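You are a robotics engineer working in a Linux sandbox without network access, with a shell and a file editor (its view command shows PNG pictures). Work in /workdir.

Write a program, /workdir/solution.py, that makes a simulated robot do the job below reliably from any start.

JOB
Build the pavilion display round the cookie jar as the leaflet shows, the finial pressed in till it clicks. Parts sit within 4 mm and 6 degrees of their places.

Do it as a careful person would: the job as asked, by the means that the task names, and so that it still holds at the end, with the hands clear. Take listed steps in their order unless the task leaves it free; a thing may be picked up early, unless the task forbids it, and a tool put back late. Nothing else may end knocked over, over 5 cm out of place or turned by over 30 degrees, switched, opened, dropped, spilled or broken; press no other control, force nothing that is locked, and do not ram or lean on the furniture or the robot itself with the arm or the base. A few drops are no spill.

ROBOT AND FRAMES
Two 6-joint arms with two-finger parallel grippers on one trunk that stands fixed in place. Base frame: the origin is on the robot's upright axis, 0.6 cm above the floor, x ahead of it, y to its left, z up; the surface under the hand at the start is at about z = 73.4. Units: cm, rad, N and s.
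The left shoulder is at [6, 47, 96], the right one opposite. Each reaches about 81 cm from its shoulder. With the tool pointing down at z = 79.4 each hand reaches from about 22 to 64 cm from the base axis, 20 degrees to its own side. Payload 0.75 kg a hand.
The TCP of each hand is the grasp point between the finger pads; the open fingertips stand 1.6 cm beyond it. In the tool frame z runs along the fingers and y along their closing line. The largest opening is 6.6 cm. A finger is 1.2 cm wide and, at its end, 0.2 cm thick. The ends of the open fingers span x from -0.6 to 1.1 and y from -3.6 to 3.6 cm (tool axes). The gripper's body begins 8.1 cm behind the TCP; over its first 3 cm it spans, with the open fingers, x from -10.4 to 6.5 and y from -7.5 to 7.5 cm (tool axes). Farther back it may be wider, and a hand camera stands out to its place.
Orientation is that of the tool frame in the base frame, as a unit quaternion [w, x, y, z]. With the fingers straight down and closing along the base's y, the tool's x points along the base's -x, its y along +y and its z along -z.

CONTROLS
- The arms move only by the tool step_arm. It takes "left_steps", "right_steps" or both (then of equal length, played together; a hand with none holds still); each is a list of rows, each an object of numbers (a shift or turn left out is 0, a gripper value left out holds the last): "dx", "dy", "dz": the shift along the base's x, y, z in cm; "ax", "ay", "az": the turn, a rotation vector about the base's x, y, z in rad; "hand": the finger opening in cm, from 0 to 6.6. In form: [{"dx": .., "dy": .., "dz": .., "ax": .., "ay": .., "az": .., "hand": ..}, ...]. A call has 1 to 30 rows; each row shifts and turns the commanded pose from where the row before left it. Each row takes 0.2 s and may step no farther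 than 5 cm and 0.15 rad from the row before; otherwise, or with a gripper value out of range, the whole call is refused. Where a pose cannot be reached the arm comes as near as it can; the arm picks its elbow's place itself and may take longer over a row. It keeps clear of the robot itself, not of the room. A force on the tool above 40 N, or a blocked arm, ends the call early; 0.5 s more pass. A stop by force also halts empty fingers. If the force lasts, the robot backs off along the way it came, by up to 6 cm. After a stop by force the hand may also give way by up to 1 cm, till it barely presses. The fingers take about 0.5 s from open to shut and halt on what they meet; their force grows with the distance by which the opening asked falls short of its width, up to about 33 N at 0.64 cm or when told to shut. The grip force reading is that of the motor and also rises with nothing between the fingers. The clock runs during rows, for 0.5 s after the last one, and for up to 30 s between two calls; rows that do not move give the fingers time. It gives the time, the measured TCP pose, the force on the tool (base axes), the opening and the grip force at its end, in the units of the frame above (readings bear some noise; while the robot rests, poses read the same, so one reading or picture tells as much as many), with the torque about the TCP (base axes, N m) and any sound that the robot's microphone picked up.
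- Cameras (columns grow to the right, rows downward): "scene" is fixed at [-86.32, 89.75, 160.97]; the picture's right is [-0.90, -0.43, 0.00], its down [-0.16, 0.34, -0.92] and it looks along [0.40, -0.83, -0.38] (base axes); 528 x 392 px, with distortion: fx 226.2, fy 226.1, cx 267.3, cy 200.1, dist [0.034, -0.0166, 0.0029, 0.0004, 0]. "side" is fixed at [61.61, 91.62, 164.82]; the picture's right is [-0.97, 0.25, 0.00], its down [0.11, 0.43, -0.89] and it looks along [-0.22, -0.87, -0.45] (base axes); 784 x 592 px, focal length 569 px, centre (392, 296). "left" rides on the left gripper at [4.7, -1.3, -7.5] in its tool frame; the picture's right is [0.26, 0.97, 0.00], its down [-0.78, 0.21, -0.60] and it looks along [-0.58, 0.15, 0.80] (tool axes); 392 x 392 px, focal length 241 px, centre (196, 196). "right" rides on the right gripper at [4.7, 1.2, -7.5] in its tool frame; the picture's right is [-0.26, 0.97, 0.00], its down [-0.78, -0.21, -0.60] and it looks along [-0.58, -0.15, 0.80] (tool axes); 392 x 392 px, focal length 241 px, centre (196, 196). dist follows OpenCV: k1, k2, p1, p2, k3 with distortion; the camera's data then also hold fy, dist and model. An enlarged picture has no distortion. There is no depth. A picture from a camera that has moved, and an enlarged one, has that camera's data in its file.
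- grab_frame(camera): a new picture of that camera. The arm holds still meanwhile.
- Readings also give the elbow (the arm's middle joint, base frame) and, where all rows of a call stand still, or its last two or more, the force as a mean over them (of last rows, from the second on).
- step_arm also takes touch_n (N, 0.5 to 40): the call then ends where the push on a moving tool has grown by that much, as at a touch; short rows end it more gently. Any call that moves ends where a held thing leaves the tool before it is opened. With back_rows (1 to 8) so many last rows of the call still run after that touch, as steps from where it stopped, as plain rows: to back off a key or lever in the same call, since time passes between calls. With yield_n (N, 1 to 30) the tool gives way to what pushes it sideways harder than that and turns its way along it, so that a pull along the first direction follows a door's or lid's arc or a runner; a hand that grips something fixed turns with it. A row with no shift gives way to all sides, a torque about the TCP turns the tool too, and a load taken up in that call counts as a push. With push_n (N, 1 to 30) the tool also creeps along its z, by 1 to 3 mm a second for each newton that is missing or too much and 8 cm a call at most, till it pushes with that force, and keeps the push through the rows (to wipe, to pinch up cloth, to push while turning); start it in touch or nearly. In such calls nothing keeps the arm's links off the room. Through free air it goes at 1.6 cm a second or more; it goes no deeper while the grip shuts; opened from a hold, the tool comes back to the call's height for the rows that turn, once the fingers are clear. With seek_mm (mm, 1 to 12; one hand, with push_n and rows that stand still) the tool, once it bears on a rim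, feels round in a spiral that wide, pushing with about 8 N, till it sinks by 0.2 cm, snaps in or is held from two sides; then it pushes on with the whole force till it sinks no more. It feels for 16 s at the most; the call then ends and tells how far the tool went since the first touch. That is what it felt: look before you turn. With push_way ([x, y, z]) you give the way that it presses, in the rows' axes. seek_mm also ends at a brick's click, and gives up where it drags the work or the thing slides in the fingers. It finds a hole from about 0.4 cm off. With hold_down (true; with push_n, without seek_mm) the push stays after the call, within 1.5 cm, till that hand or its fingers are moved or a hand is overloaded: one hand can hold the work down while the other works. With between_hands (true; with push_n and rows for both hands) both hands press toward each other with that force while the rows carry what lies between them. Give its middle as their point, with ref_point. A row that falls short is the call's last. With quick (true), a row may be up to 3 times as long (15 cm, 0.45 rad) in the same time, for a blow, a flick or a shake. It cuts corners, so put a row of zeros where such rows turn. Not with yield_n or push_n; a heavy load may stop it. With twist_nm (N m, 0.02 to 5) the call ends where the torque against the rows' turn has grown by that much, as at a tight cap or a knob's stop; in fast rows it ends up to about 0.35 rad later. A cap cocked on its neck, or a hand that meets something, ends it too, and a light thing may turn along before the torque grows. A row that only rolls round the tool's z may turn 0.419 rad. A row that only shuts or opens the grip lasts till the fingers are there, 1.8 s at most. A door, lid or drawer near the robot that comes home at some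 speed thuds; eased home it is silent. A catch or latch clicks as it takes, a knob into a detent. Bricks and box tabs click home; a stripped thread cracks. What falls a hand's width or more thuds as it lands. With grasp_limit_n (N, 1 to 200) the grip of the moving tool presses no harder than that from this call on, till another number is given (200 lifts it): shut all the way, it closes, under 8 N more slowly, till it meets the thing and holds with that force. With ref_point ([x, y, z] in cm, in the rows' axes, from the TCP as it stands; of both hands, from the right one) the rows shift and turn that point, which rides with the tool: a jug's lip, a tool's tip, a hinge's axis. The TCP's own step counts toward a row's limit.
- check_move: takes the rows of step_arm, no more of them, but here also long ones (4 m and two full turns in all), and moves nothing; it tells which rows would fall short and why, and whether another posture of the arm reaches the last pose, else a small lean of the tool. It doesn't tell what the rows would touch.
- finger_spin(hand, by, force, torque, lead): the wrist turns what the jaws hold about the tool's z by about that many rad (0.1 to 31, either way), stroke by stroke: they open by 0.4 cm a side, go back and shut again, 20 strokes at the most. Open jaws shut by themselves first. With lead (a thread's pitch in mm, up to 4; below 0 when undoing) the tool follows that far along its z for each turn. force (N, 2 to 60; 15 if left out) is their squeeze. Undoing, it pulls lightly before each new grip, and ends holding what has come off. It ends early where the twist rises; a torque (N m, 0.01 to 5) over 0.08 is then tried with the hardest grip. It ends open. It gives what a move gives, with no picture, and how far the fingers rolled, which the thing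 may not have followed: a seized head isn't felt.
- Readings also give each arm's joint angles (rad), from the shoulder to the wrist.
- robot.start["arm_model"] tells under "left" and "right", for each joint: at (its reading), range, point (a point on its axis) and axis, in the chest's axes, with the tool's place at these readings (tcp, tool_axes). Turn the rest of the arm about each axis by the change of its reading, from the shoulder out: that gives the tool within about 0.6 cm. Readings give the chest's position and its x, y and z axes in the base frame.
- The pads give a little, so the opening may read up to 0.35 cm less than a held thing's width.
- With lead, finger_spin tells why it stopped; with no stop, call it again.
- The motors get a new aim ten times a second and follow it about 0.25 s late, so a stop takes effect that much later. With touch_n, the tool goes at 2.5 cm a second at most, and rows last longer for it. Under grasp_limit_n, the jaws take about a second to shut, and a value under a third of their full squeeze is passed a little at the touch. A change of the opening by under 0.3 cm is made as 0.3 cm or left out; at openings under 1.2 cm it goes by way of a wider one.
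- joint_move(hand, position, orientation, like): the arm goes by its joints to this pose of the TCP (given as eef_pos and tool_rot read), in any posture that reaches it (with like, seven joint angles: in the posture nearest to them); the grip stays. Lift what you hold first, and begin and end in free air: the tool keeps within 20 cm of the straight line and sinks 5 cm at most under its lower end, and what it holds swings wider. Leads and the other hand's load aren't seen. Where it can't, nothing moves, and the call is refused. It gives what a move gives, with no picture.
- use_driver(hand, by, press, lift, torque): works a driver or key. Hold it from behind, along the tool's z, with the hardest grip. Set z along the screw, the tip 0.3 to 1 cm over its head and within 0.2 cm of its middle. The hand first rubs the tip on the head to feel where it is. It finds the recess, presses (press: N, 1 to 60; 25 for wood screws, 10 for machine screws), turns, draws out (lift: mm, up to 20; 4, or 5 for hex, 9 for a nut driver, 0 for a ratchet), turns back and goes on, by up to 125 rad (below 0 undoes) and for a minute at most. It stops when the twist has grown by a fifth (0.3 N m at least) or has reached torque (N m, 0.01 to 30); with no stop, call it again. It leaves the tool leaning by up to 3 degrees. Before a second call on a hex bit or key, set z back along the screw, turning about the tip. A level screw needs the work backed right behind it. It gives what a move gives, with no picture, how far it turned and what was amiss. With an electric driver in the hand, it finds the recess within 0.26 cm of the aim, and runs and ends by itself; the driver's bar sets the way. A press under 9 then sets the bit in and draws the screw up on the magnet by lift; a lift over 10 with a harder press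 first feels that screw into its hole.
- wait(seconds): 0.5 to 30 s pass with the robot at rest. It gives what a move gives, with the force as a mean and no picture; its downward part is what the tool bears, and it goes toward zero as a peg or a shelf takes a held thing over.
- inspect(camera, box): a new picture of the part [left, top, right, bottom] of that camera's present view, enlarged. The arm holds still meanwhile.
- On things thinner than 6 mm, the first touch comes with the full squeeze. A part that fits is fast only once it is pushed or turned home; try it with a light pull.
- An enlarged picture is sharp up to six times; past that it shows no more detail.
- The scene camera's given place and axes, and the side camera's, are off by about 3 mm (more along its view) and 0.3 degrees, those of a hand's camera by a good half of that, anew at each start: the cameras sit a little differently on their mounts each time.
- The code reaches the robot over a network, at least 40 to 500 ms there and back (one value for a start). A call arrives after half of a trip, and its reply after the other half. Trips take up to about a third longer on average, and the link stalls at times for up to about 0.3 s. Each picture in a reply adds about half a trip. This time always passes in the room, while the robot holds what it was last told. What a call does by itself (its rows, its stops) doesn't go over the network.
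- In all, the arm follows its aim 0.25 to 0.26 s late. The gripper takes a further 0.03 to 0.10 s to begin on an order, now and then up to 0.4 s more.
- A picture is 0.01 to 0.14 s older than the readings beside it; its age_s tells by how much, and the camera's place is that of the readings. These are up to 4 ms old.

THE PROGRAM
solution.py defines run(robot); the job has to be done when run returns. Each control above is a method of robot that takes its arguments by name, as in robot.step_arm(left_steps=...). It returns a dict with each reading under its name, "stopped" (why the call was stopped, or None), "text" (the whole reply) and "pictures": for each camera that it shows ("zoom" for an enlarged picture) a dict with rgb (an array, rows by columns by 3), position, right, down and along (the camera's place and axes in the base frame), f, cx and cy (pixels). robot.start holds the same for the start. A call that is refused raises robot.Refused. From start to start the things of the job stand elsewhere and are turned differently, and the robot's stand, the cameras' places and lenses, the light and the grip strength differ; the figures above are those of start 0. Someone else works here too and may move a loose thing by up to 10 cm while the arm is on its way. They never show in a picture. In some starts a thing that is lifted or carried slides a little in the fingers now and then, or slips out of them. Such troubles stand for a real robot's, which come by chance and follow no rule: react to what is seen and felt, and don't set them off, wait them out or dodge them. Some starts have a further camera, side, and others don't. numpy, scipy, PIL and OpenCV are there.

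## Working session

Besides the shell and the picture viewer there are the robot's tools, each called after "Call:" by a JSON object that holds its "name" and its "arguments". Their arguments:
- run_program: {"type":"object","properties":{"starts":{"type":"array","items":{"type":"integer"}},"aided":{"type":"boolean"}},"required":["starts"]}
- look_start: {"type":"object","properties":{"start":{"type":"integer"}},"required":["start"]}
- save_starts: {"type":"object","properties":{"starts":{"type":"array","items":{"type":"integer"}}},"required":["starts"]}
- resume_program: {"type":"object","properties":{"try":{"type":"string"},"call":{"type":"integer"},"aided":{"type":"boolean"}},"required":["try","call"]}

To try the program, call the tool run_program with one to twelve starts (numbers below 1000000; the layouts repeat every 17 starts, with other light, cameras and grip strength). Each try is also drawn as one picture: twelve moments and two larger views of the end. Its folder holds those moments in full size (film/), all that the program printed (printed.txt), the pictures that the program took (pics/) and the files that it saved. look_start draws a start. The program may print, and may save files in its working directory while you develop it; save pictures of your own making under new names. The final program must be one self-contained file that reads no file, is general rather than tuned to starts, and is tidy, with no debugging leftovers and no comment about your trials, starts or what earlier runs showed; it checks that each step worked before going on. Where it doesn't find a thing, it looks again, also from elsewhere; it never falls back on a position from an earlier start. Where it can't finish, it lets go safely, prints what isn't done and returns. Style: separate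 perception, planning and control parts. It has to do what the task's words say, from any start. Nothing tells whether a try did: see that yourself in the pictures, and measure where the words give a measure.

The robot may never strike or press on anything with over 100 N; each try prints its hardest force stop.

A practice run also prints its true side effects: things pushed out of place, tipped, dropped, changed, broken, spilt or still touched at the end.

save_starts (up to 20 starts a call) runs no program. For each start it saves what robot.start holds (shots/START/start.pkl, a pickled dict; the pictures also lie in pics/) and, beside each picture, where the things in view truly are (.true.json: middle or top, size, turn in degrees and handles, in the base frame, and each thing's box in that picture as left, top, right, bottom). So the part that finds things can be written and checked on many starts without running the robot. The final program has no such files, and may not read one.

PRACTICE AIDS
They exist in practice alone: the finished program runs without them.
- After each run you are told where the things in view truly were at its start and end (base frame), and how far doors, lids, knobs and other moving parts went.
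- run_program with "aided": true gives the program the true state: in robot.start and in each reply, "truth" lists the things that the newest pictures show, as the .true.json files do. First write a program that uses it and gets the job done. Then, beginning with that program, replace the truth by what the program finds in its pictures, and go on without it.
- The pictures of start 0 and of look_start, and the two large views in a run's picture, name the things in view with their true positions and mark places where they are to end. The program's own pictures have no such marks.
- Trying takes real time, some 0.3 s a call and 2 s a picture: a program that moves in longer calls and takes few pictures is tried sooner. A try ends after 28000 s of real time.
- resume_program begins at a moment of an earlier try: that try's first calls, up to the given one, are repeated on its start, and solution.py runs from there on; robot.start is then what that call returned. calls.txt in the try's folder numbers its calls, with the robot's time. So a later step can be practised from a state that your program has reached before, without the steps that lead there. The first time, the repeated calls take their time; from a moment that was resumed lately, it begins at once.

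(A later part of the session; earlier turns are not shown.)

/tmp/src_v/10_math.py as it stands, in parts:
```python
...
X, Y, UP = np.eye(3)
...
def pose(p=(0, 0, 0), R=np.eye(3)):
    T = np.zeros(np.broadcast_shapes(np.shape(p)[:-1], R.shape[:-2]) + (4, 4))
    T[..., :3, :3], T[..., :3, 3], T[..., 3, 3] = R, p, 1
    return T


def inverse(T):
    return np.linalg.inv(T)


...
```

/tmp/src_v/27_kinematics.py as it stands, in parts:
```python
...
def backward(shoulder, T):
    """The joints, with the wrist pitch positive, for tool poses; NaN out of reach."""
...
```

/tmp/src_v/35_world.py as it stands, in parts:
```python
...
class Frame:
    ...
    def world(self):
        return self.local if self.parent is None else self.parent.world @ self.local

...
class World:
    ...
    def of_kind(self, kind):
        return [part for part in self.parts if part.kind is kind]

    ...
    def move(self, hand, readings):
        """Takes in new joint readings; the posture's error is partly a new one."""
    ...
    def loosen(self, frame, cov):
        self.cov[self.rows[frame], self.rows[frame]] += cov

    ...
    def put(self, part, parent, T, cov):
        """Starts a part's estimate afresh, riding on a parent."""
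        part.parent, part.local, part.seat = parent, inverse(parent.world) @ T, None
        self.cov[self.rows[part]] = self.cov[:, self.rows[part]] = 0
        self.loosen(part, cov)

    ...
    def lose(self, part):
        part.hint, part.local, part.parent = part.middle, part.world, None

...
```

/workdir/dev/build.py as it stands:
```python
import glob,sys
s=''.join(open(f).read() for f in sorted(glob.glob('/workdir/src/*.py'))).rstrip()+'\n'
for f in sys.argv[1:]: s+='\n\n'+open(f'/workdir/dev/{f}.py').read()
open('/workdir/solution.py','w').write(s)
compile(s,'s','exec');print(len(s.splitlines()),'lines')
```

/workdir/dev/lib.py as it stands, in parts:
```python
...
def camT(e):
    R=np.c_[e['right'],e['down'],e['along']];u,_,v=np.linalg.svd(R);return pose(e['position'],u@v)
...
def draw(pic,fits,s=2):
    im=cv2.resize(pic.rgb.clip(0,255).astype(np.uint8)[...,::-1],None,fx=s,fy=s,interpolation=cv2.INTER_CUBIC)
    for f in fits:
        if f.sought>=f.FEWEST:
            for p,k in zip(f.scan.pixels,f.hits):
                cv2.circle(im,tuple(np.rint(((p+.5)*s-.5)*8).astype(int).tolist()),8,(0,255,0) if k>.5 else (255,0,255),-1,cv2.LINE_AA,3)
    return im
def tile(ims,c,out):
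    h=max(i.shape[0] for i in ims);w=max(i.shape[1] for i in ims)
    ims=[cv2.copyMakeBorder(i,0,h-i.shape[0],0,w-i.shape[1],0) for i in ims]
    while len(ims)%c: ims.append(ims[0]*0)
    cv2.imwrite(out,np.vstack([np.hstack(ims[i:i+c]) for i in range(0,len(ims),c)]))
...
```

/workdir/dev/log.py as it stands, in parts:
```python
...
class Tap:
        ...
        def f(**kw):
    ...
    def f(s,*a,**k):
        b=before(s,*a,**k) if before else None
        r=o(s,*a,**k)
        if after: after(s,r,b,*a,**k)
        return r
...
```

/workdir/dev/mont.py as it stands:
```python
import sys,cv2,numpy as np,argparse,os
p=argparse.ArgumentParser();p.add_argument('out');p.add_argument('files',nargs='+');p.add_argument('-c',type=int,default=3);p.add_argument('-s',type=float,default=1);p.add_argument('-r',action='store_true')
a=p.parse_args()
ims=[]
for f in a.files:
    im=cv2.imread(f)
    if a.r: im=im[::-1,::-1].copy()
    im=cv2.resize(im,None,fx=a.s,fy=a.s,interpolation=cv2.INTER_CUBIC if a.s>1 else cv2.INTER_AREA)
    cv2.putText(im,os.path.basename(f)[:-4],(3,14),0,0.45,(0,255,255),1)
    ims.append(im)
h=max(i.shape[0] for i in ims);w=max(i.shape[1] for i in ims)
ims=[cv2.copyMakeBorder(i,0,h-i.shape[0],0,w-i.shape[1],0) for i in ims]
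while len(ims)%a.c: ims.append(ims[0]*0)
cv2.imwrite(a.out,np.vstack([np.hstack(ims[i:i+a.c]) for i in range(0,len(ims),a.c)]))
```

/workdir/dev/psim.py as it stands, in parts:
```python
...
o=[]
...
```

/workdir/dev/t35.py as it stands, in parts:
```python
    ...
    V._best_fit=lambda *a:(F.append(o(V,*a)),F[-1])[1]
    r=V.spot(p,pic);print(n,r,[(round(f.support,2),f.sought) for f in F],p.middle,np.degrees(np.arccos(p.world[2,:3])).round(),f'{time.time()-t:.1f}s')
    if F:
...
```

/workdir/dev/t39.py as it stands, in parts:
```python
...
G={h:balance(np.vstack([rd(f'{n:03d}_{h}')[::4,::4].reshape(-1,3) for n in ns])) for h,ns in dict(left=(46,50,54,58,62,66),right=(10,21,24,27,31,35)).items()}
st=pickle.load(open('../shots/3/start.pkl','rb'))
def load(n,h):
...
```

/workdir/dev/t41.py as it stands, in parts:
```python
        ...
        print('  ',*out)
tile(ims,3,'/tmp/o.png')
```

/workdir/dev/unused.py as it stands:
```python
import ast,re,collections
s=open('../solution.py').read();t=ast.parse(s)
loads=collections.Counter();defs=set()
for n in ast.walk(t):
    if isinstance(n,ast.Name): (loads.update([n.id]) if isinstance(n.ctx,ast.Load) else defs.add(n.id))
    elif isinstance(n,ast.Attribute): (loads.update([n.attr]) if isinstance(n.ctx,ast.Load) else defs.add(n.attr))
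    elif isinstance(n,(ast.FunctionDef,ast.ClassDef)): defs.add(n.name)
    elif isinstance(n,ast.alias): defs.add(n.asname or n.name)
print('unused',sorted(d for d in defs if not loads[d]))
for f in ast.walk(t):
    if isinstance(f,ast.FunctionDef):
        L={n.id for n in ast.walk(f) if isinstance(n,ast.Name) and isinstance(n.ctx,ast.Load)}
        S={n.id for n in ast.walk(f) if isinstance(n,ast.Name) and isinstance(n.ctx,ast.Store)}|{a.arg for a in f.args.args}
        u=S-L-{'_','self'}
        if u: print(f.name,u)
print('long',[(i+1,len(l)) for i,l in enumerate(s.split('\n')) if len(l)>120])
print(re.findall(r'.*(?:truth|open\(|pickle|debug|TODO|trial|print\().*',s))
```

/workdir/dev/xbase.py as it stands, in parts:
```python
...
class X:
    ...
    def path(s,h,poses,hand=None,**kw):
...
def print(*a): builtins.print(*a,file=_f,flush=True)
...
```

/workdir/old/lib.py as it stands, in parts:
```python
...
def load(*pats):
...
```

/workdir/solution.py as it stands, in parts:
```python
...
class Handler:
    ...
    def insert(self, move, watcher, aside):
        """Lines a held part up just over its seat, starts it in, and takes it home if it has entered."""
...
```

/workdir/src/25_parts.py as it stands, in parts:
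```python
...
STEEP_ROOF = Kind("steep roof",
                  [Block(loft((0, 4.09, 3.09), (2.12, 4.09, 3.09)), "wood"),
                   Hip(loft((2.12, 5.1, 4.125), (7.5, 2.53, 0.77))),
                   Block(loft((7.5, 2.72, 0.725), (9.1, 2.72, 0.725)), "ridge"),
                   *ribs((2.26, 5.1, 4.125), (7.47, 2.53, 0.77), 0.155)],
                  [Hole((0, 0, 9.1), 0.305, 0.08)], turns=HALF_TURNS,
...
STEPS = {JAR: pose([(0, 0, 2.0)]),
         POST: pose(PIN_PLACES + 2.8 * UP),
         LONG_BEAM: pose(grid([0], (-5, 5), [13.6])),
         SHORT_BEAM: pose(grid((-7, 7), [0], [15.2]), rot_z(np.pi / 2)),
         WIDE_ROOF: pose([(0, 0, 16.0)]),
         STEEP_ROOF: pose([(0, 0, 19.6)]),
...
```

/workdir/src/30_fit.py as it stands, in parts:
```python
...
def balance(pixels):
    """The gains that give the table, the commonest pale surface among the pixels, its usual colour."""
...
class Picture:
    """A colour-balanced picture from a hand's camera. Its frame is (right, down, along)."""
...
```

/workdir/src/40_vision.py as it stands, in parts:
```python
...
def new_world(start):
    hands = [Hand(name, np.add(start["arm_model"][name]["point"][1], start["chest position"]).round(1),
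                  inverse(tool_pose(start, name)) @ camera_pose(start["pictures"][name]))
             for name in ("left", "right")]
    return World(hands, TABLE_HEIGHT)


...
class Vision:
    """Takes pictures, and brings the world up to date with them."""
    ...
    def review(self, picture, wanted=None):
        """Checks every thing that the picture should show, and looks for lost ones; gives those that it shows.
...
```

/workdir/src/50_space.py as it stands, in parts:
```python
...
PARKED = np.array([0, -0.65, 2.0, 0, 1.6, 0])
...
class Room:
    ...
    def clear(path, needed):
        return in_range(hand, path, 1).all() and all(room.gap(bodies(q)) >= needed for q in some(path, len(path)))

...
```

```bash
cd /workdir; for s in 138156 646653 918561 181213; do echo == $s; grep -E "SETBACK|SEARCH|!!|RETRY|ABANDON|SPOT:(wide|steep|long|short)" runs/031_start$s/out.txt | awk -F'[][]' '$2>60' | cut -c1-170; done
```

```text
== 138156
[121] SEARCH short0 [63.57 23.39 74.99]
[125]   see #124l plinth=100w holder=90w long1=100w short1=99w #124SPOT:short0100/112
[593] !! step_arm stopped in row 14 (right hand): the held thing left the tool; the commanded pose is now the measured one ['stopped in row 14 (right hand): the held thin
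[593] SETBACK the right arm stopped short
[595] SEARCH wide [ 61.82 -33.34  81.49]
[599]   see #598r leafle=100 steep=93w finial=91w #598SPOT:wide99/208
[662] !! step_arm stopped in row 8 (right hand): the held thing left the tool; the commanded pose is now the measured one ['heard: thud', 'stopped in row 8 (right hand): 
[662] SETBACK the right arm stopped short
[664] SEARCH steep [ 45.35 -31.79 100.19]
[668]   see #667r plinth=100 leafle=100w finial=97w #667SPOT:steep91/249
[835] !! step_arm None ['heard: snap']
== 646653
[109] SEARCH short0 [56.38  2.84 74.27]
[113]   see #112l plinth=89w holder=87w post0=93 post1=96 post2=87 long0=100w long1=100w short1=97w jar=93 finial=77w #112SPOT:short0100/106
[158] SEARCH short1 [59.21 19.23 74.28]
[162]   see #161l holder=86w long0=100w long1=98w finial=96w #161SPOT:short195/108
[508] !! step_arm stopped in row 6 (left hand): the held thing left the tool; the commanded pose is now the measured one ['stopped in row 6 (left hand): the held thing le
[508] SETBACK the left arm stopped short
[510] SEARCH long1 [40.1  15.95 88.18]
[514]   see #513l plinth=79w/0.22 leafle=100w wide=98w steep=83w holder=100w post0=79 post1=96 post2=86 post3=97 long0=78 short0=77w short1=96w jar=100 finial=98w/0.18 #5
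[861] !! step_arm None ['heard: snap']
== 918561
[89] SETBACK the short beam is not where it was
[89] SEARCH short1 [64.59 -7.24 74.5 ]
[92]   see #91r plinth=94w leafle=100w wide=81w/0.16 steep=93w holder=63w long0=97w long1=95w jar=82 finial=92w #91SPOT:short1100/128
[111] SEARCH short1 [ 57.37 -11.71  74.49]
[115]   see #114r plinth=88w leafle=100w wide=81w steep=97w holder=88w long0=96w long1=98w short0=95 jar=85 #114SPOT:short199/114
[381]   RETRY long1
[758]   RETRY finial
[790] !! step_arm None ['heard: snap']
== 181213
[106] SEARCH short0 [ 56.06 -15.67  75.36]
[110]   see #109r plinth=99w leafle=99w wide=92w holder=92w long0=98w short1=95 #109SPOT:short0100/110
[345]   see #344r short0=98w #344SPOT:long0100/149
[345] SETBACK the long beam is not where it was
[730] !! step_arm None ['heard: snap']
```

```bash
cd /workdir/dev; python build.py; python unused.py | head -2; awk 'length>120' ../solution.py | wc -l; grep -nE "open\(|imread|imwrite|truth|pickle|TODO|debug" ../solution.py; python -c "
import sys;sys.path.insert(0,'..');import solution;print('imports ok')"; rm -rf ../__pycache__; cp ../solution.py ../old/final_032.py; python -c "
import secrets;print([secrets.randbelow(1000000) for _ in range(12)])"
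```

```text
2434 lines
unused ['_']
long []
0
imports ok
[322201, 324896, 460397, 213674, 592932, 685935, 696854, 604325, 616342, 232796, 334614, 771374]
```

Call:
{"name": "run_program", "arguments": {"starts": [322201,324896,460397,213674,592932,685935,696854,604325,616342,232796,334614,771374]}}

```text
start 322201: the program ran to its end; ended at 1229 s after 786 calls; force stops 0; side effects: none; picture: runs/032_start322201/film.png
truly, at the start (base frame, cm): pavilion plinth middle [52.3, -35.3, 75.4], turned 176.0 degrees; post middle [30.6, 12.1, 82.5], turned -89.0 degrees; post middle [30.7, 7.6, 82.5], turned -89.0 degrees; post middle [30.8, 3.1, 82.5], turned -89.0 degrees; post middle [30.8, -1.4, 82.5], turned -89.0 degrees; cookie jar middle [35.8, -34.7, 76.8], turned -91.0 degrees; long beam middle [48.8, -13.9, 74.8], turned -125.0 degrees; long beam middle [54.8, 4.7, 74.8], turned 68.0 degrees; short beam middle [28.7, -22.1, 74.8], turned -103.0 degrees; short beam middle [66.9, -15.3, 74.8], turned 127.0 degrees; wide roof middle [49.2, -63.9, 76.7], turned 111.0 degrees; steep roof middle [28.1, -51.2, 78.5], turned -152.0 degrees; finial middle [52.7, 8.0, 74.8], turned -125.0 degrees; post holder middle [30.8, 3.1, 75.2], turned -89.0 degrees
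truly, at the end (base frame, cm): pavilion plinth middle [52.3, -35.3, 75.4], turned 176.0 degrees; post middle [44.9, -41.1, 82.9], turned -91.0 degrees; post middle [45.6, -31.1, 82.9], turned -153.0 degrees; post middle [58.9, -42.0, 82.9], turned -137.0 degrees; post middle [59.5, -32.0, 82.9], turned -135.0 degrees; cookie jar middle [52.3, -36.6, 78.8], turned -101.0 degrees; long beam middle [52.6, -31.5, 87.6], turned 176.0 degrees; long beam middle [52.0, -41.5, 87.6], turned -4.0 degrees; short beam middle [59.3, -37.0, 89.2], turned 86.0 degrees; wide roof middle [52.2, -36.5, 92.7], turned 176.0 degrees; steep roof middle [52.1, -36.4, 98.1], turned -4.0 degrees; finial middle [52.1, -36.4, 103.9], turned 154.0 degrees
Trying again, because the long beam is not where it was.
The steep roof has slipped out of the fingers.
Trying again, because the right arm stopped short.
The pavilion is built, and the finial has clicked in.

start 324896: the program ran to its end; ended at 1458 s after 898 calls; force stops 0; side effects: none; picture: runs/032_start324896/film.png
truly, at the start (base frame, cm): pavilion plinth middle [55.8, -15.6, 75.0], turned 85.0 degrees; post middle [30.6, 16.4, 82.1], turned -90.0 degrees; post middle [30.6, 11.9, 82.1], turned -90.0 degrees; post middle [30.6, 7.4, 82.1], turned -90.0 degrees; post middle [30.6, 2.9, 82.1], turned -90.0 degrees; cookie jar middle [39.2, -40.5, 76.4], turned -137.0 degrees; long beam middle [34.3, 31.0, 74.4], turned -1.0 degrees; long beam middle [52.6, 14.2, 74.4], turned 107.0 degrees; short beam middle [44.5, 4.5, 74.4], turned 72.0 degrees; short beam middle [68.9, 15.9, 74.4], turned -71.0 degrees; wide roof middle [55.1, -45.0, 76.3], turned 95.0 degrees; steep roof middle [39.3, -26.3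, 78.1], turned -80.0 degrees; finial middle [39.9, 20.1, 74.4], turned -62.0 degrees; post holder middle [30.6, 7.4, 74.8], turned -90.0 degrees
truly, at the end (base frame, cm): pavilion plinth middle [55.8, -15.6, 75.0], turned 85.0 degrees; post middle [49.1, -22.0, 82.5], turned 173.0 degrees; post middle [60.2, -8.9, 82.5], turned -154.0 degrees; post middle [50.2, -8.1, 82.5], turned -109.0 degrees; cookie jar middle [54.7, -15.5, 78.4], turned -30.0 degrees; long beam middle [49.7, -15.0, 87.2], turned 85.0 degrees; wide roof middle [54.6, -15.5, 92.3], turned 85.0 degrees; steep roof middle [43.2, -24.8, 78.4], turned -98.0 degrees; finial middle [39.9, 20.1, 74.4], turned -62.0 degrees
The short beam has slipped out of the fingers.
Trying again, because the left arm stopped short.
The steep roof has slipped out of the fingers.
Trying again, because the right arm stopped short.
Trying again, because no steep roof can be found.
Trying again, because no steep roof can be found.
Trying again, because no steep roof can be found.
Trying again, because no steep roof can be found.
Trying again, because no steep roof can be found.
Stopped, because no steep roof can be found. Not done: steep roof, finial, the click.

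start 460397: the program ran to its end; ended at 1116 s after 811 calls; force stops 0; side effects: none; picture: runs/032_start460397/film.png
truly, at the start (base frame, cm): pavilion plinth middle [50.3, -6.2, 75.1], turned -91.0 degrees; post middle [39.0, 28.4, 82.3], turned -95.0 degrees; post middle [38.7, 24.0, 82.3], turned -95.0 degrees; post middle [38.3, 19.5, 82.3], turned -95.0 degrees; post middle [37.9, 15.0, 82.3], turned -95.0 degrees; cookie jar middle [50.5, -24.2, 76.6], turned 38.0 degrees; long beam middle [36.4, -8.9, 74.5], turned 83.0 degrees; long beam middle [60.3, 11.8, 74.5], turned -29.0 degrees; short beam middle [67.9, -11.4, 74.5], turned -65.0 degrees; short beam middle [59.4, 26.5, 74.5], turned -108.0 degrees; wide roof middle [55.8, -50.2, 76.4], turned -47.0 degrees; steep roof middle [35.0, -39.2, 78.3], turned -115.0 degrees; finial middle [31.4, -11.5, 74.5], turned -71.0 degrees; post holder middle [38.3, 19.5, 74.9], turned -95.0 degrees
truly, at the end (base frame, cm): pavilion plinth middle [50.2, -6.2, 75.1], turned -92.0 degrees; post middle [46.2, -13.1, 82.7], turned 135.0 degrees; post middle [56.7, 0.6, 82.7], turned -47.0 degrees; post middle [46.7, 0.9, 82.7], turned -79.0 degrees; post middle [56.2, -13.4, 82.7], turned -94.0 degrees; cookie jar middle [51.5, -6.2, 78.6], turned 88.0 degrees; long beam middle [56.5, -6.4, 87.3], turned 88.0 degrees; long beam middle [46.5, -6.1, 87.3], turned -92.0 degrees; short beam middle [51.2, -13.2, 88.9], turned 178.0 degrees; short beam middle [51.7, 0.8, 88.9], turned -2.0 degrees; wide roof middle [51.4, -6.3, 92.4], turned 88.0 degrees; steep roof middle [51.4, -6.3, 97.9], turned 88.0 degrees; finial middle [51.4, -6.3, 103.6], turned -93.0 degrees
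The pavilion is built, and the finial has clicked in.

start 213674: the program ran to its end; ended at 973 s after 698 calls; force stops 0; side effects: none; picture: runs/032_start213674/film.png
truly, at the start (base frame, cm): pavilion plinth middle [35.9, -26.2, 76.0], turned -1.0 degrees; post middle [29.7, 7.1, 83.1], turned -91.0 degrees; post middle [29.6, 2.6, 83.1], turned -91.0 degrees; post middle [29.6, -1.9, 83.1], turned -91.0 degrees; post middle [29.5, -6.4, 83.1], turned -91.0 degrees; cookie jar middle [30.0, -47.4, 77.4], turned -59.0 degrees; long beam middle [63.6, -23.4, 75.4], turned -45.0 degrees; long beam middle [66.8, -5.1, 75.4], turned 74.0 degrees; short beam middle [51.2, -9.2, 75.4], turned -138.0 degrees; short beam middle [51.1, 4.2, 75.4], turned 7.0 degrees; wide roof middle [51.8, -57.6, 77.3], turned 54.0 degrees; steep roof middle [29.7, -62.7, 79.1], turned 153.0 degrees; finial middle [52.1, -33.4, 75.4], turned 107.0 degrees; post holder middle [29.6, -1.9, 75.8], turned -91.0 degrees
truly, at the end (base frame, cm): pavilion plinth middle [36.0, -26.2, 76.0], turned -1.0 degrees; post middle [28.9, -29.9, 83.5], turned -60.0 degrees; post middle [29.1, -19.9, 83.5], turned -105.0 degrees; post middle [43.1, -20.1, 83.5], turned -136.0 degrees; post middle [42.9, -30.1, 83.5], turned -120.0 degrees; cookie jar middle [35.9, -25.0, 79.4], turned -40.0 degrees; long beam middle [36.0, -30.0, 88.2], turned 179.0 degrees; long beam middle [36.1, -20.0, 88.2], turned 179.0 degrees; short beam middle [43.1, -25.0, 89.7], turned -91.0 degrees; short beam middle [29.0, -24.8, 89.7], turned -91.0 degrees; wide roof middle [35.9, -24.9, 93.2], turned -1.0 degrees; steep roof middle [35.9, -24.8, 98.7], turned 179.0 degrees;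 finial middle [35.9, -24.8, 104.5], turned -158.0 degrees
The pavilion is built, and the finial has clicked in.

start 592932: the program ran to its end; ended at 981 s after 757 calls; force stops 0; side effects: none; picture: runs/032_start592932/film.png
truly, at the start (base frame, cm): pavilion plinth middle [39.5, -7.7, 76.4], turned 3.0 degrees; post middle [28.7, 29.8, 83.5], turned -84.0 degrees; post middle [29.1, 25.3, 83.5], turned -84.0 degrees; post middle [29.6, 20.8, 83.5], turned -84.0 degrees; post middle [30.0, 16.3, 83.5], turned -84.0 degrees; cookie jar middle [52.8, -23.0, 77.8], turned 50.0 degrees; long beam middle [58.0, 13.6, 75.8], turned -169.0 degrees; long beam middle [31.5, 37.9, 75.8], turned -3.0 degrees; short beam middle [44.1, 25.8, 75.8], turned -52.0 degrees; short beam middle [59.7, 7.9, 75.8], turned -4.0 degrees; wide roof middle [62.1, -38.4, 77.7], turned 101.0 degrees; steep roof middle [42.0, -38.2, 79.5], turned 82.0 degrees; finial middle [37.5, 20.3, 75.8], turned -98.0 degrees; post holder middle [29.6, 20.8, 76.2], turned -84.0 degrees
truly, at the end (base frame, cm): pavilion plinth middle [39.5, -7.7, 76.4], turned 3.0 degrees; post middle [46.1, -1.1, 83.9], turned -45.0 degrees; post middle [32.1, -1.9, 83.9], turned -88.0 degrees; post middle [32.7, -11.9, 83.9], turned -43.0 degrees; post middle [46.7, -11.2, 83.9], turned -69.0 degrees; cookie jar middle [39.4, -6.5, 79.8], turned 67.0 degrees; long beam middle [39.8, -11.6, 88.6], turned -177.0 degrees; short beam middle [32.5, -6.9, 90.2], turned 93.0 degrees; short beam middle [46.5, -6.2, 90.2], turned -87.0 degrees; wide roof middle [39.4, -6.6, 93.7], turned -177.0 degrees; steep roof middle [39.4, -6.6, 99.1], turned 3.0 degrees; finial middle [39.4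, -6.6, 104.9], turned 153.0 degrees; post holder middle [29.4, 20.9, 76.2], turned -84.0 degrees
The long beam has slipped out of the fingers.
Trying again, because the left arm stopped short.
The pavilion is built, and the finial has clicked in.

start 685935: the program ran to its end; ended at 1407 s after 851 calls; force stops 0; side effects: none; picture: runs/032_start685935/film.png
truly, at the start (base frame, cm): pavilion plinth middle [65.4, -13.4, 76.3], turned 103.0 degrees; post middle [31.8, 22.7, 83.5], turned -85.0 degrees; post middle [32.2, 18.2, 83.5], turned -85.0 degrees; post middle [32.6, 13.7, 83.5], turned -85.0 degrees; post middle [33.0, 9.3, 83.5], turned -85.0 degrees; cookie jar middle [46.2, -35.4, 77.8], turned -149.0 degrees; long beam middle [49.3, -4.8, 75.7], turned 107.0 degrees; long beam middle [45.0, 16.4, 75.7], turned 141.0 degrees; short beam middle [67.9, 11.8, 75.7], turned -152.0 degrees; short beam middle [34.8, -12.8, 75.7], turned 45.0 degrees; wide roof middle [47.1, -53.3, 77.6], turned -171.0 degrees; steep roof middle [47.5, -20.6, 79.5], turned 82.0 degrees; finial middle [34.6, -28.1, 75.7], turned 166.0 degrees; post holder middle [32.6, 13.7, 76.1], turned -85.0 degrees
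truly, at the end (base frame, cm): pavilion plinth middle [53.0, -19.1, 76.3], turned 98.0 degrees; post middle [46.0, -12.9, 83.9], turned -21.0 degrees; post middle [47.8, -26.9, 83.9], turned 174.0 degrees; post middle [57.8, -25.5, 83.9], turned -157.0 degrees; post middle [55.9, -11.6, 83.9], turned -110.0 degrees; cookie jar middle [51.9, -19.2, 79.8], turned -130.0 degrees; long beam middle [46.9, -19.9, 88.5], turned -82.0 degrees; long beam middle [56.8, -18.6, 88.5], turned 98.0 degrees; short beam middle [52.8, -26.2, 90.1], turned 8.0 degrees; short beam middle [50.9, -12.3, 90.1], turned 8.0 degrees; wide roof middle [51.9, -19.3, 93.6], turned -83.0 degrees; steep roof middle [51.9, -19.3, 99.1], turned -83.0 degrees; finial middle [51.9, -19.3, 104.8], turned -83.0 degrees
The pavilion is built, and the finial has clicked in.

start 696854: the program ran to its end; ended at 1262 s after 892 calls; force stops 0; side effects: none; picture: runs/032_start696854/film.png
truly, at the start (base frame, cm): pavilion plinth middle [47.1, -12.7, 74.8], turned -178.0 degrees; post middle [28.3, 19.2, 81.9], turned -68.0 degrees; post middle [30.0, 15.0, 81.9], turned -68.0 degrees; post middle [31.6, 10.9, 81.9], turned -68.0 degrees; post middle [33.3, 6.7, 81.9], turned -68.0 degrees; cookie jar middle [38.9, -55.5, 76.2], turned 88.0 degrees; long beam middle [39.9, 16.2, 74.2], turned 93.0 degrees; long beam middle [46.6, 12.6, 74.2], turned -81.0 degrees; short beam middle [63.7, -0.1, 74.2], turned 65.0 degrees; short beam middle [66.1, 15.9, 74.2], turned 38.0 degrees; wide roof middle [56.0, -56.9, 76.1], turned 105.0 degrees; steep roof middle [45.3, -36.1, 77.9], turned 162.0 degrees; finial middle [42.4, 22.9, 74.2], turned -55.0 degrees; post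 holder middle [31.6, 10.9, 74.6], turned -68.0 degrees
truly, at the end (base frame, cm): pavilion plinth middle [47.1, -12.7, 74.8], turned -178.0 degrees; post middle [39.9, -9.2, 82.3], turned -10.0 degrees; post middle [40.4, -19.2, 82.3], turned -149.0 degrees; post middle [54.3, -18.6, 82.3], turned -88.0 degrees; post middle [53.9, -8.6, 82.3], turned -103.0 degrees; cookie jar middle [47.2, -13.9, 78.2], turned 138.0 degrees; long beam middle [47.4, -18.9, 87.0], turned 2.0 degrees; long beam middle [47.0, -8.9, 87.0], turned -178.0 degrees; short beam middle [54.2, -13.7, 88.5], turned 92.0 degrees; short beam middle [40.2, -14.2, 88.5], turned -88.0 degrees; wide roof middle [47.1, -14.0, 92.0], turned -177.0 degrees; steep roof middle [47.1, -13.9, 97.5], turned -178.0 degrees; finial middle [47.1, -13.9, 103.2], turned -52.0 degrees
Trying again, because the short beam is not where it was.
The pavilion is built, and the finial has clicked in.

start 604325: the program ran to its end; ended at 1081 s after 851 calls; force stops 0; side effects: none; picture: runs/032_start604325/film.png
truly, at the start (base frame, cm): pavilion plinth middle [55.8, -15.6, 75.9], turned 85.0 degrees; post middle [30.6, 16.4, 83.1], turned -90.0 degrees; post middle [30.6, 11.9, 83.1], turned -90.0 degrees; post middle [30.6, 7.4, 83.1], turned -90.0 degrees; post middle [30.6, 2.9, 83.1], turned -90.0 degrees; cookie jar middle [39.2, -40.4, 77.4], turned -137.0 degrees; long beam middle [34.3, 31.0, 75.3], turned -1.0 degrees; long beam middle [52.6, 14.2, 75.3], turned 107.0 degrees; short beam middle [44.5, 4.6, 75.3], turned 72.0 degrees; short beam middle [68.9, 15.9, 75.3], turned -71.0 degrees; wide roof middle [55.1, -45.0, 77.2], turned 95.0 degrees; steep roof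 middle [39.4, -26.3, 79.1], turned -80.0 degrees; finial middle [39.9, 20.1, 75.3], turned -62.0 degrees; post holder middle [30.6, 7.4, 75.7], turned -90.0 degrees
truly, at the end (base frame, cm): pavilion plinth middle [55.8, -15.6, 75.9], turned 85.0 degrees; post middle [49.1, -22.1, 83.5], turned -97.0 degrees; post middle [59.1, -22.8, 83.5], turned -141.0 degrees; post middle [60.2, -8.9, 83.5], turned -139.0 degrees; post middle [50.2, -8.1, 83.5], turned -108.0 degrees; cookie jar middle [54.7, -15.5, 79.4], turned -41.0 degrees; long beam middle [49.6, -15.1, 88.1], turned -95.0 degrees; long beam middle [59.6, -15.8, 88.1], turned 85.0 degrees; short beam middle [55.2, -8.5, 89.7], turned -5.0 degrees; short beam middle [54.1, -22.5, 89.7], turned 175.0 degrees; wide roof middle [54.7, -15.4, 93.2], turned 85.0 degrees; steep roof middle [54.7, -15.4, 98.6], turned -95.0 degrees; finial middle [54.7, -15.4, 104.4], turned -84.0 degrees
The pavilion is built, and the finial has clicked in.

start 616342: the program ran to its end; ended at 1126 s after 822 calls; force stops 0; side effects: none; picture: runs/032_start616342/film.png
truly, at the start (base frame, cm): pavilion plinth middle [47.1, -12.7, 74.8], turned -178.0 degrees; post middle [28.3, 19.2, 81.9], turned -68.0 degrees; post middle [30.0, 15.1, 81.9], turned -68.0 degrees; post middle [31.6, 10.9, 81.9], turned -68.0 degrees; post middle [33.3, 6.7, 81.9], turned -68.0 degrees; cookie jar middle [39.0, -55.5, 76.2], turned 88.0 degrees; long beam middle [39.9, 16.2, 74.2], turned 93.0 degrees; long beam middle [46.6, 12.6, 74.2], turned -81.0 degrees; short beam middle [63.7, -0.1, 74.2], turned 65.0 degrees; short beam middle [66.1, 15.9, 74.2], turned 38.0 degrees; wide roof middle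 [56.0, -56.8, 76.1], turned 105.0 degrees; steep roof middle [45.3, -36.0, 77.9], turned 162.0 degrees; finial middle [42.4, 22.9, 74.2], turned -55.0 degrees; post holder middle [31.6, 10.9, 74.6], turned -68.0 degrees
truly, at the end (base frame, cm): pavilion plinth middle [47.1, -12.7, 74.8], turned -178.0 degrees; post middle [39.9, -9.2, 82.3], turned -13.0 degrees; post middle [40.3, -19.1, 82.3], turned -148.0 degrees; post middle [53.9, -8.6, 82.3], turned -101.0 degrees; cookie jar middle [47.2, -13.8, 78.2], turned 146.0 degrees; long beam middle [47.0, -8.9, 87.0], turned -177.0 degrees; wide roof middle [47.1, -13.9, 92.1], turned -177.0 degrees; steep roof middle [47.1, -13.8, 97.5], turned -177.0 degrees; finial middle [47.1, -13.8, 103.3], turned -52.0 degrees
The pavilion is built, and the finial has clicked in.

start 232796: the program ran to its end; ended at 978 s after 762 calls; force stops 0; side effects: none; picture: runs/032_start232796/film.png
truly, at the start (base frame, cm): pavilion plinth middle [41.3, -31.9, 74.8], turned 174.0 degrees; post middle [34.2, 10.9, 82.0], turned -102.0 degrees; post middle [33.2, 6.5, 82.0], turned -102.0 degrees; post middle [32.3, 2.1, 82.0], turned -102.0 degrees; post middle [31.3, -2.3, 82.0], turned -102.0 degrees; cookie jar middle [60.4, -34.9, 76.3], turned -120.0 degrees; long beam middle [50.8, 21.5, 74.2], turned -2.0 degrees; long beam middle [47.3, 8.6, 74.2], turned -38.0 degrees; short beam middle [32.0, 27.2, 74.2], turned -127.0 degrees; short beam middle [69.6, -21.5, 74.2], turned 161.0 degrees; wide roof middle [54.2, -57.8, 76.1], turned -86.0 degrees; steep roof middle [36.8, -50.4, 78.0], turned -169.0 degrees; finial middle [33.3, -12.5, 74.2], turned -178.0 degrees; post holder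 middle [32.3, 2.1, 74.6], turned -102.0 degrees
truly, at the end (base frame, cm): pavilion plinth middle [41.3, -31.9, 74.8], turned 174.0 degrees; post middle [33.8, -37.3, 82.4], turned 159.0 degrees; post middle [34.7, -27.4, 82.4], turned -81.0 degrees; post middle [47.7, -38.7, 82.4], turned -157.0 degrees; post middle [48.7, -28.7, 82.4], turned -141.0 degrees; cookie jar middle [41.2, -33.0, 78.3], turned -46.0 degrees; long beam middle [40.8, -38.0, 87.0], turned 174.0 degrees; long beam middle [41.7, -28.0, 87.0], turned 174.0 degrees; short beam middle [48.2, -33.7, 88.6], turned -96.0 degrees; wide roof middle [41.2, -33.0, 92.1], turned -6.0 degrees; steep roof middle [41.3, -33.0, 97.5], turned 174.0 degrees; finial middle [41.3, -33.0, 103.3], turned 176.0 degrees
Trying again, because the cookie jar is not where it was.
The pavilion is built, and the finial has clicked in.

start 334614: the program ran to its end; ended at 1101 s after 784 calls; force stops 0; side effects: none; picture: runs/032_start334614/film.png
truly, at the start (base frame, cm): pavilion plinth middle [50.3, -6.2, 75.1], turned -91.0 degrees; post middle [39.0, 28.4, 82.2], turned -95.0 degrees; post middle [38.7, 24.0, 82.2], turned -95.0 degrees; post middle [38.3, 19.5, 82.2], turned -95.0 degrees; post middle [37.9, 15.0, 82.2], turned -95.0 degrees; cookie jar middle [50.5, -24.2, 76.5], turned 38.0 degrees; long beam middle [36.4, -8.9, 74.5], turned 83.0 degrees; long beam middle [60.3, 11.8, 74.5], turned -29.0 degrees; short beam middle [67.9, -11.4, 74.5], turned -65.0 degrees; short beam middle [59.4, 26.5, 74.5], turned -108.0 degrees; wide roof middle [55.8, -50.2, 76.4], turned -47.0 degrees; steep roof middle [35.0, -39.2, 78.2], turned -115.0 degrees; finial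 middle [31.4, -11.5, 74.5], turned -71.0 degrees; post holder middle [38.3, 19.5, 74.9], turned -95.0 degrees
truly, at the end (base frame, cm): pavilion plinth middle [50.3, -6.2, 75.1], turned -92.0 degrees; post middle [46.3, -13.2, 82.6], turned 148.0 degrees; post middle [56.7, 0.6, 82.6], turned -45.0 degrees; post middle [46.7, 0.8, 82.6], turned -80.0 degrees; post middle [56.3, -13.4, 82.6], turned -92.0 degrees; cookie jar middle [51.6, -6.2, 78.5], turned 175.0 degrees; long beam middle [56.4, -6.4, 87.3], turned 88.0 degrees; long beam middle [46.4, -6.1, 87.3], turned -92.0 degrees; short beam middle [51.3, -13.3, 88.8], turned 179.0 degrees; short beam middle [51.6, 0.7, 88.8], turned -1.0 degrees; wide roof middle [51.4, -6.4, 92.3], turned 89.0 degrees; steep roof middle [51.4, -6.4, 97.8], turned 89.0 degrees; finial middle [51.4, -6.4, 103.6], turned -93.0 degrees
Trying again, because the cookie jar is not where it was.
The pavilion is built, and the finial has clicked in.

start 771374: the program ran to its end; ended at 1176 s after 829 calls; force stops 0; side effects: none; picture: runs/032_start771374/film.png
truly, at the start (base frame, cm): pavilion plinth middle [44.0, -13.3, 75.0], turned 4.0 degrees; post middle [33.2, 25.9, 82.2], turned -82.0 degrees; post middle [33.9, 21.4, 82.2], turned -82.0 degrees; post middle [34.5, 17.0, 82.2], turned -82.0 degrees; post middle [35.2, 12.5, 82.2], turned -82.0 degrees; cookie jar middle [61.6, -14.0, 76.5], turned -99.0 degrees; long beam middle [59.2, 13.1, 74.4], turned 166.0 degrees; long beam middle [44.9, 30.9, 74.4], turned 135.0 degrees; short beam middle [56.2, 29.2, 74.4], turned -57.0 degrees; short beam middle [54.5, 3.9, 74.4], turned 23.0 degrees; wide roof middle [60.1, -40.9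, 76.3], turned 108.0 degrees; steep roof middle [40.7, -39.4, 78.2], turned -103.0 degrees; finial middle [38.6, 16.4, 74.4], turned -87.0 degrees; post holder middle [34.5, 17.0, 74.8], turned -82.0 degrees
truly, at the end (base frame, cm): pavilion plinth middle [44.0, -13.3, 75.0], turned 4.0 degrees; post middle [36.6, -7.6, 82.6], turned -43.0 degrees; post middle [37.3, -17.6, 82.6], turned -27.0 degrees; post middle [51.2, -16.7, 82.6], turned -56.0 degrees; post middle [50.6, -6.7, 82.6], turned -70.0 degrees; cookie jar middle [44.0, -12.0, 78.5], turned -131.0 degrees; long beam middle [44.3, -17.1, 87.2], turned -176.0 degrees; long beam middle [43.7, -7.1, 87.2], turned 4.0 degrees; wide roof middle [44.0, -12.2, 92.3], turned -176.0 degrees; steep roof middle [44.0, -12.1, 97.8], turned -176.0 degrees; finial middle [44.0, -12.1, 103.5], turned 100.0 degrees
Trying again, because the right arm stopped short.
The pavilion is built, and the finial has clicked in.
```

```bash
cd /workdir/runs/032_start324896; ls pics | grep png | awk -F_ '$1>690' | tr '\n' ' '; grep -n joint_move calls.txt | tail -8; grep -n joint_move ../032_start771374/calls.txt
```

```text
691_right.png 695_left.png 697_right.png 698_zoom.png 701_right.png 702_zoom.png 708_right.png 709_zoom.png 722_right.png 723_zoom.png 727_right.png 731_right.png 741_right.png 744_left.png 747_right.png 748_zoom.png 751_right.png 752_zoom.png 760_right.png 761_zoom.png 770_right.png 771_zoom.png 775_right.png 778_right.png 787_right.png 793_right.png 795_right.png 798_right.png 800_right.png 802_right.png 804_right.png 806_right.png 808_right.png 810_right.png 812_right.png 814_right.png 817_right.png 820_right.png 822_right.png 826_left.png 828_left.png 831_right.png 833_right.png 836_left.png 839_right.png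 842_left.png 844_left.png 846_left.png 849_right.png 852_right.png 854_right.png 856_right.png 857_zoom.png 859_right.png 861_right.png 863_right.png 865_right.png 867_right.png 869_right.png 871_right.png 873_right.png 876_right.png 878_right.png 881_left.png 884_left.png 887_right.png 889_right.png 892_left.png 895_right.png 898_left.png 900_left.png 902_left.png 905_right.png 907_right.png 909_right.png 911_right.png 914_right.png 916_right.png 918_right.png 920_right.png 922_right.png 924_right.png 926_right.png 928_right.png 931_right.png 933_right.png 936_left.png 938_left.png 941_right.png 943_right.png 947_left.png 950_right.png 953_left.png 955_left.png 957_left.png 1:1 0.9 s joint_move
3:3 3.8 s joint_move
585:585 863.5 s joint_move
625:625 931.1 s joint_move
735:735 1080.3 s joint_move
760:760 1124.2 s joint_move
898:898 1458.3 s joint_move
1:1 0.8 s joint_move
3:3 3.2 s joint_move
828:828 1171.2 s joint_move
```

```bash
cd /workdir/runs/032_start324896; python ../../dev/mont.py /tmp/o3.png pics/{787,793,795,798,800,802,804,806,808,856}_right.png pics/857_zoom.png pics/826_left.png -c 4 -s 1.0; tail -12 ../032_start771374/calls.txt | tr '\n' ';'; ls ../032_start771374/pics | grep png | sort -n | tail -8 | tr '\n' ' '
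```

```text
818 1161.7 s step_arm;819 1162.5 s step_arm;820 1163.4 s step_arm;821 1164.3 s step_arm;822 1165.2 s step_arm;823 1166.0 s step_arm;824 1166.9 s step_arm;825 1168.0 s step_arm;826 1169.2 s step_arm;827 1170.3 s step_arm;828 1171.2 s joint_move;829 1175.5 s step_arm;810_left.png 811_zoom.png 821_left.png 822_zoom.png 850_left.png 851_zoom.png 855_right.png 859_right.png 
```

View /tmp/o3.png

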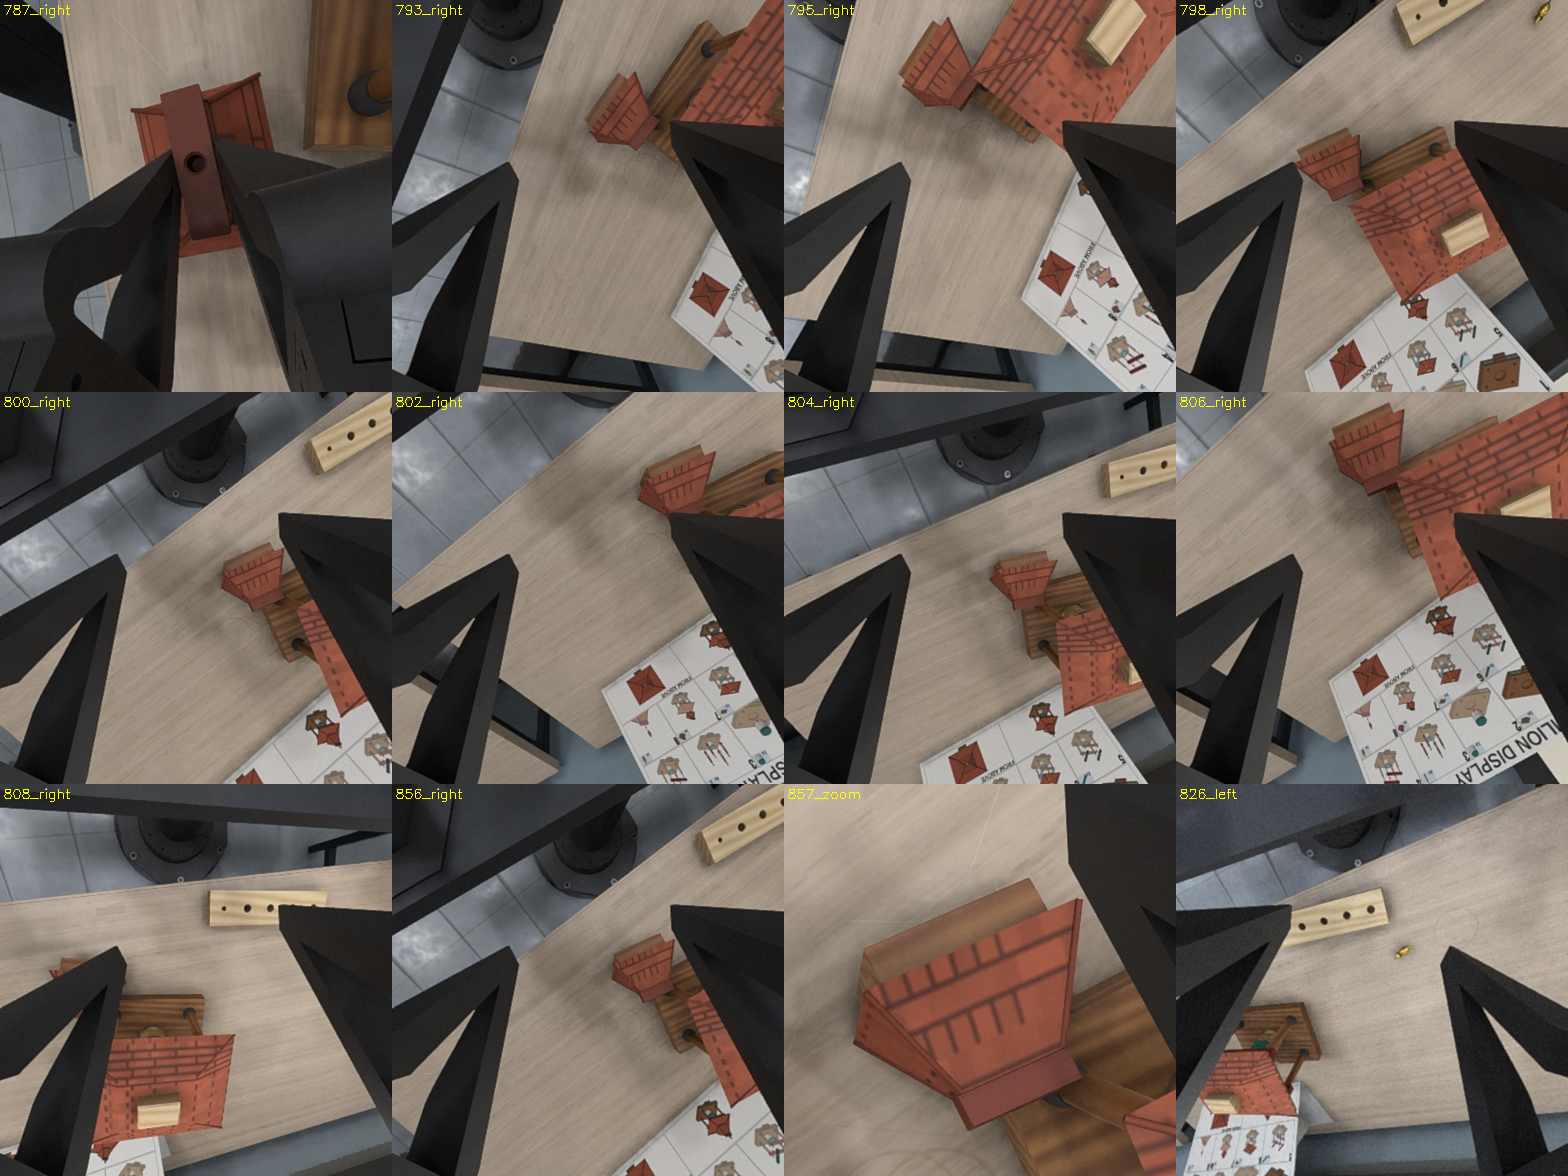

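```bash
cd /workdir/dev; cat ptip.py; cat > t46.py <<'EOF'
from lib import *
D='/workdir/runs/032_start324896/pics/'
rd=lambda n:np.ascontiguousarray(cv2.imread(D+n+'.png')[...,::-1])
names=sorted([f[:-4] for f in os.listdir(D) if f.endswith('.png')],key=lambda f:int(f.split('_')[0]))
st=pickle.load(open('../shots/3/start.pkl','rb'))
def data(n): d=json.load(open(D+n+'.json'));d['rgb']=rd(n);return d
class Rb:
    start=st
    def inspect(s,camera,box):
        e=s.g;k=392/(box[2]-box[0]);o=dict(f=e['f']*k,cx=(e['cx']-box[0])*k,cy=(e['cy']-box[1])*k,rgb=np.zeros((392,392,3),np.uint8))
        for z in [e]+s.z:
            q=o['f']/z['f'];cv2.warpAffine(z['rgb'],np.array([[q,0,o['cx']-.5-q*(z['cx']-.5)],[0,q,o['cy']-.5-q*(z['cy']-.5)]]),(392,392),o['rgb'],cv2.INTER_CUBIC,cv2.BORDER_TRANSPARENT)
        return {'pictures':{'zoom':o}}
w=new_world(st);w.table.local=pose(73.6*UP);rb=Rb();V=Vision(rb,w)
for x in w.hands:
    w.move(x,PARKED);V.gains[x]=balance(np.vstack([rd(n)[::4,::4].reshape(-1,3) for n in [n for n in names if x.name in n and n[:3]!='000'][:6]]))
def at(n):
    hand=w.hands['right' in n];rb.g=d=data(n);i=names.index(n);rb.z=[data(m) for m in itertools.takewhile(lambda m:'zoom' in m,names[i+1:])]
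    w.move(hand,backward(hand.shoulder,camT(d)@inverse(M[hand])));w.loosen(hand.tool,w.READING_ERROR);return Picture(d,hand,V.gains[hand])
M={h:h.camera.local.copy() for h in w.hands}
for n in [n for n in names if 'zoom' not in n and n[:3]!='000'][:12]: V.review(at(n))
print([p.kind.name for p in w.parts if not p.known],w.level)
for k in list(STEPS)[:5]:
    for p,seat in zip(w.of_kind(k),STEPS[k]): w.put(p,w.plinth,w.plinth.world@seat,w.IN_SEAT);p.seat=seat
p=w.of_kind(STEEP_ROOF)[0];w.lose(p)
F=[];o=Vision._or_propped
Vision._or_propped=lambda s,p,f,*a:(F.append((f,o(s,p,f,*a))),F[-1][1])[1]
ims=[]
for n in '793 795 798 800 802 804 806 849 852 854 856'.split():
    F.clear();t=time.time();r=p in V.review(at(n+'_right'))
    print(n,r,[f'{a.support:.2f}>{b.support:.2f}' for a,b in F],r and (p.middle,p.world[:3,2],p.world[:3,0]),f'{time.time()-t:.1f}s')
    if r: ims.append(draw(F[-1][1].scan.picture,[F[-1][1]],1));pickle.dump(inverse(w.plinth.world)@p.world,open('/tmp/T.pkl','wb'));w.lose(p)
if ims: tile(ims,4,'/tmp/o.png')
EOF
python t46.py
```

```text
import psim
from psim import *
for a in sys.argv[1:]:
  s=int(a)
  for ri in (1,2):
    class R: start=pickle.load(open(f'../shots/{s}/start.pkl','rb'))
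    B=Builder(R);rng=np.random.default_rng(s);w=B.world;fillworld(w,s,rng);t0=time.time();o.clear()
    try:
        B.persist(B.site_plinth)
        for kind in list(STEPS)[:5]:
            for p,seat in zip(w.of_kind(kind),STEPS[kind]): w.put(p,w.plinth,w.plinth.world@seat,w.IN_SEAT);p.seat=seat
        p=w.of_kind(STEEP_ROOF)[0];T=pose(w.level*UP,rot_z(rng.uniform(0,6.3)+ri))@STEEP_ROOF.rests[ri]
        w.put_on_table(p,shifted(T,(p.middle-apply(T,p.kind.middle))*(1,1,0)),0,0)
        B.persist(B.fill,STEEP_ROOF,0);ok='ok'
        m=S[-1];o.append(f'>{ln(m.base.world@m.place@m.grasp):.2f}')
    except Setback: ok='FAIL'
    print(s,ri,ok,f'{time.time()-t0:.0f}s',' '.join(o),flush=True)
[] 73.57528632518466
793 False [] False 0.7s
795 False [] False 0.9s
798 False [] False 0.8s
800 False [] False 0.9s
802 False [] False 0.9s
804 False [] False 0.8s
806 False [] False 0.8s
849 False [] False 0.8s
852 False [] False 0.7s
854 False [] False 0.7s
856 False ['0.39>0.39'] False 1.5s
```

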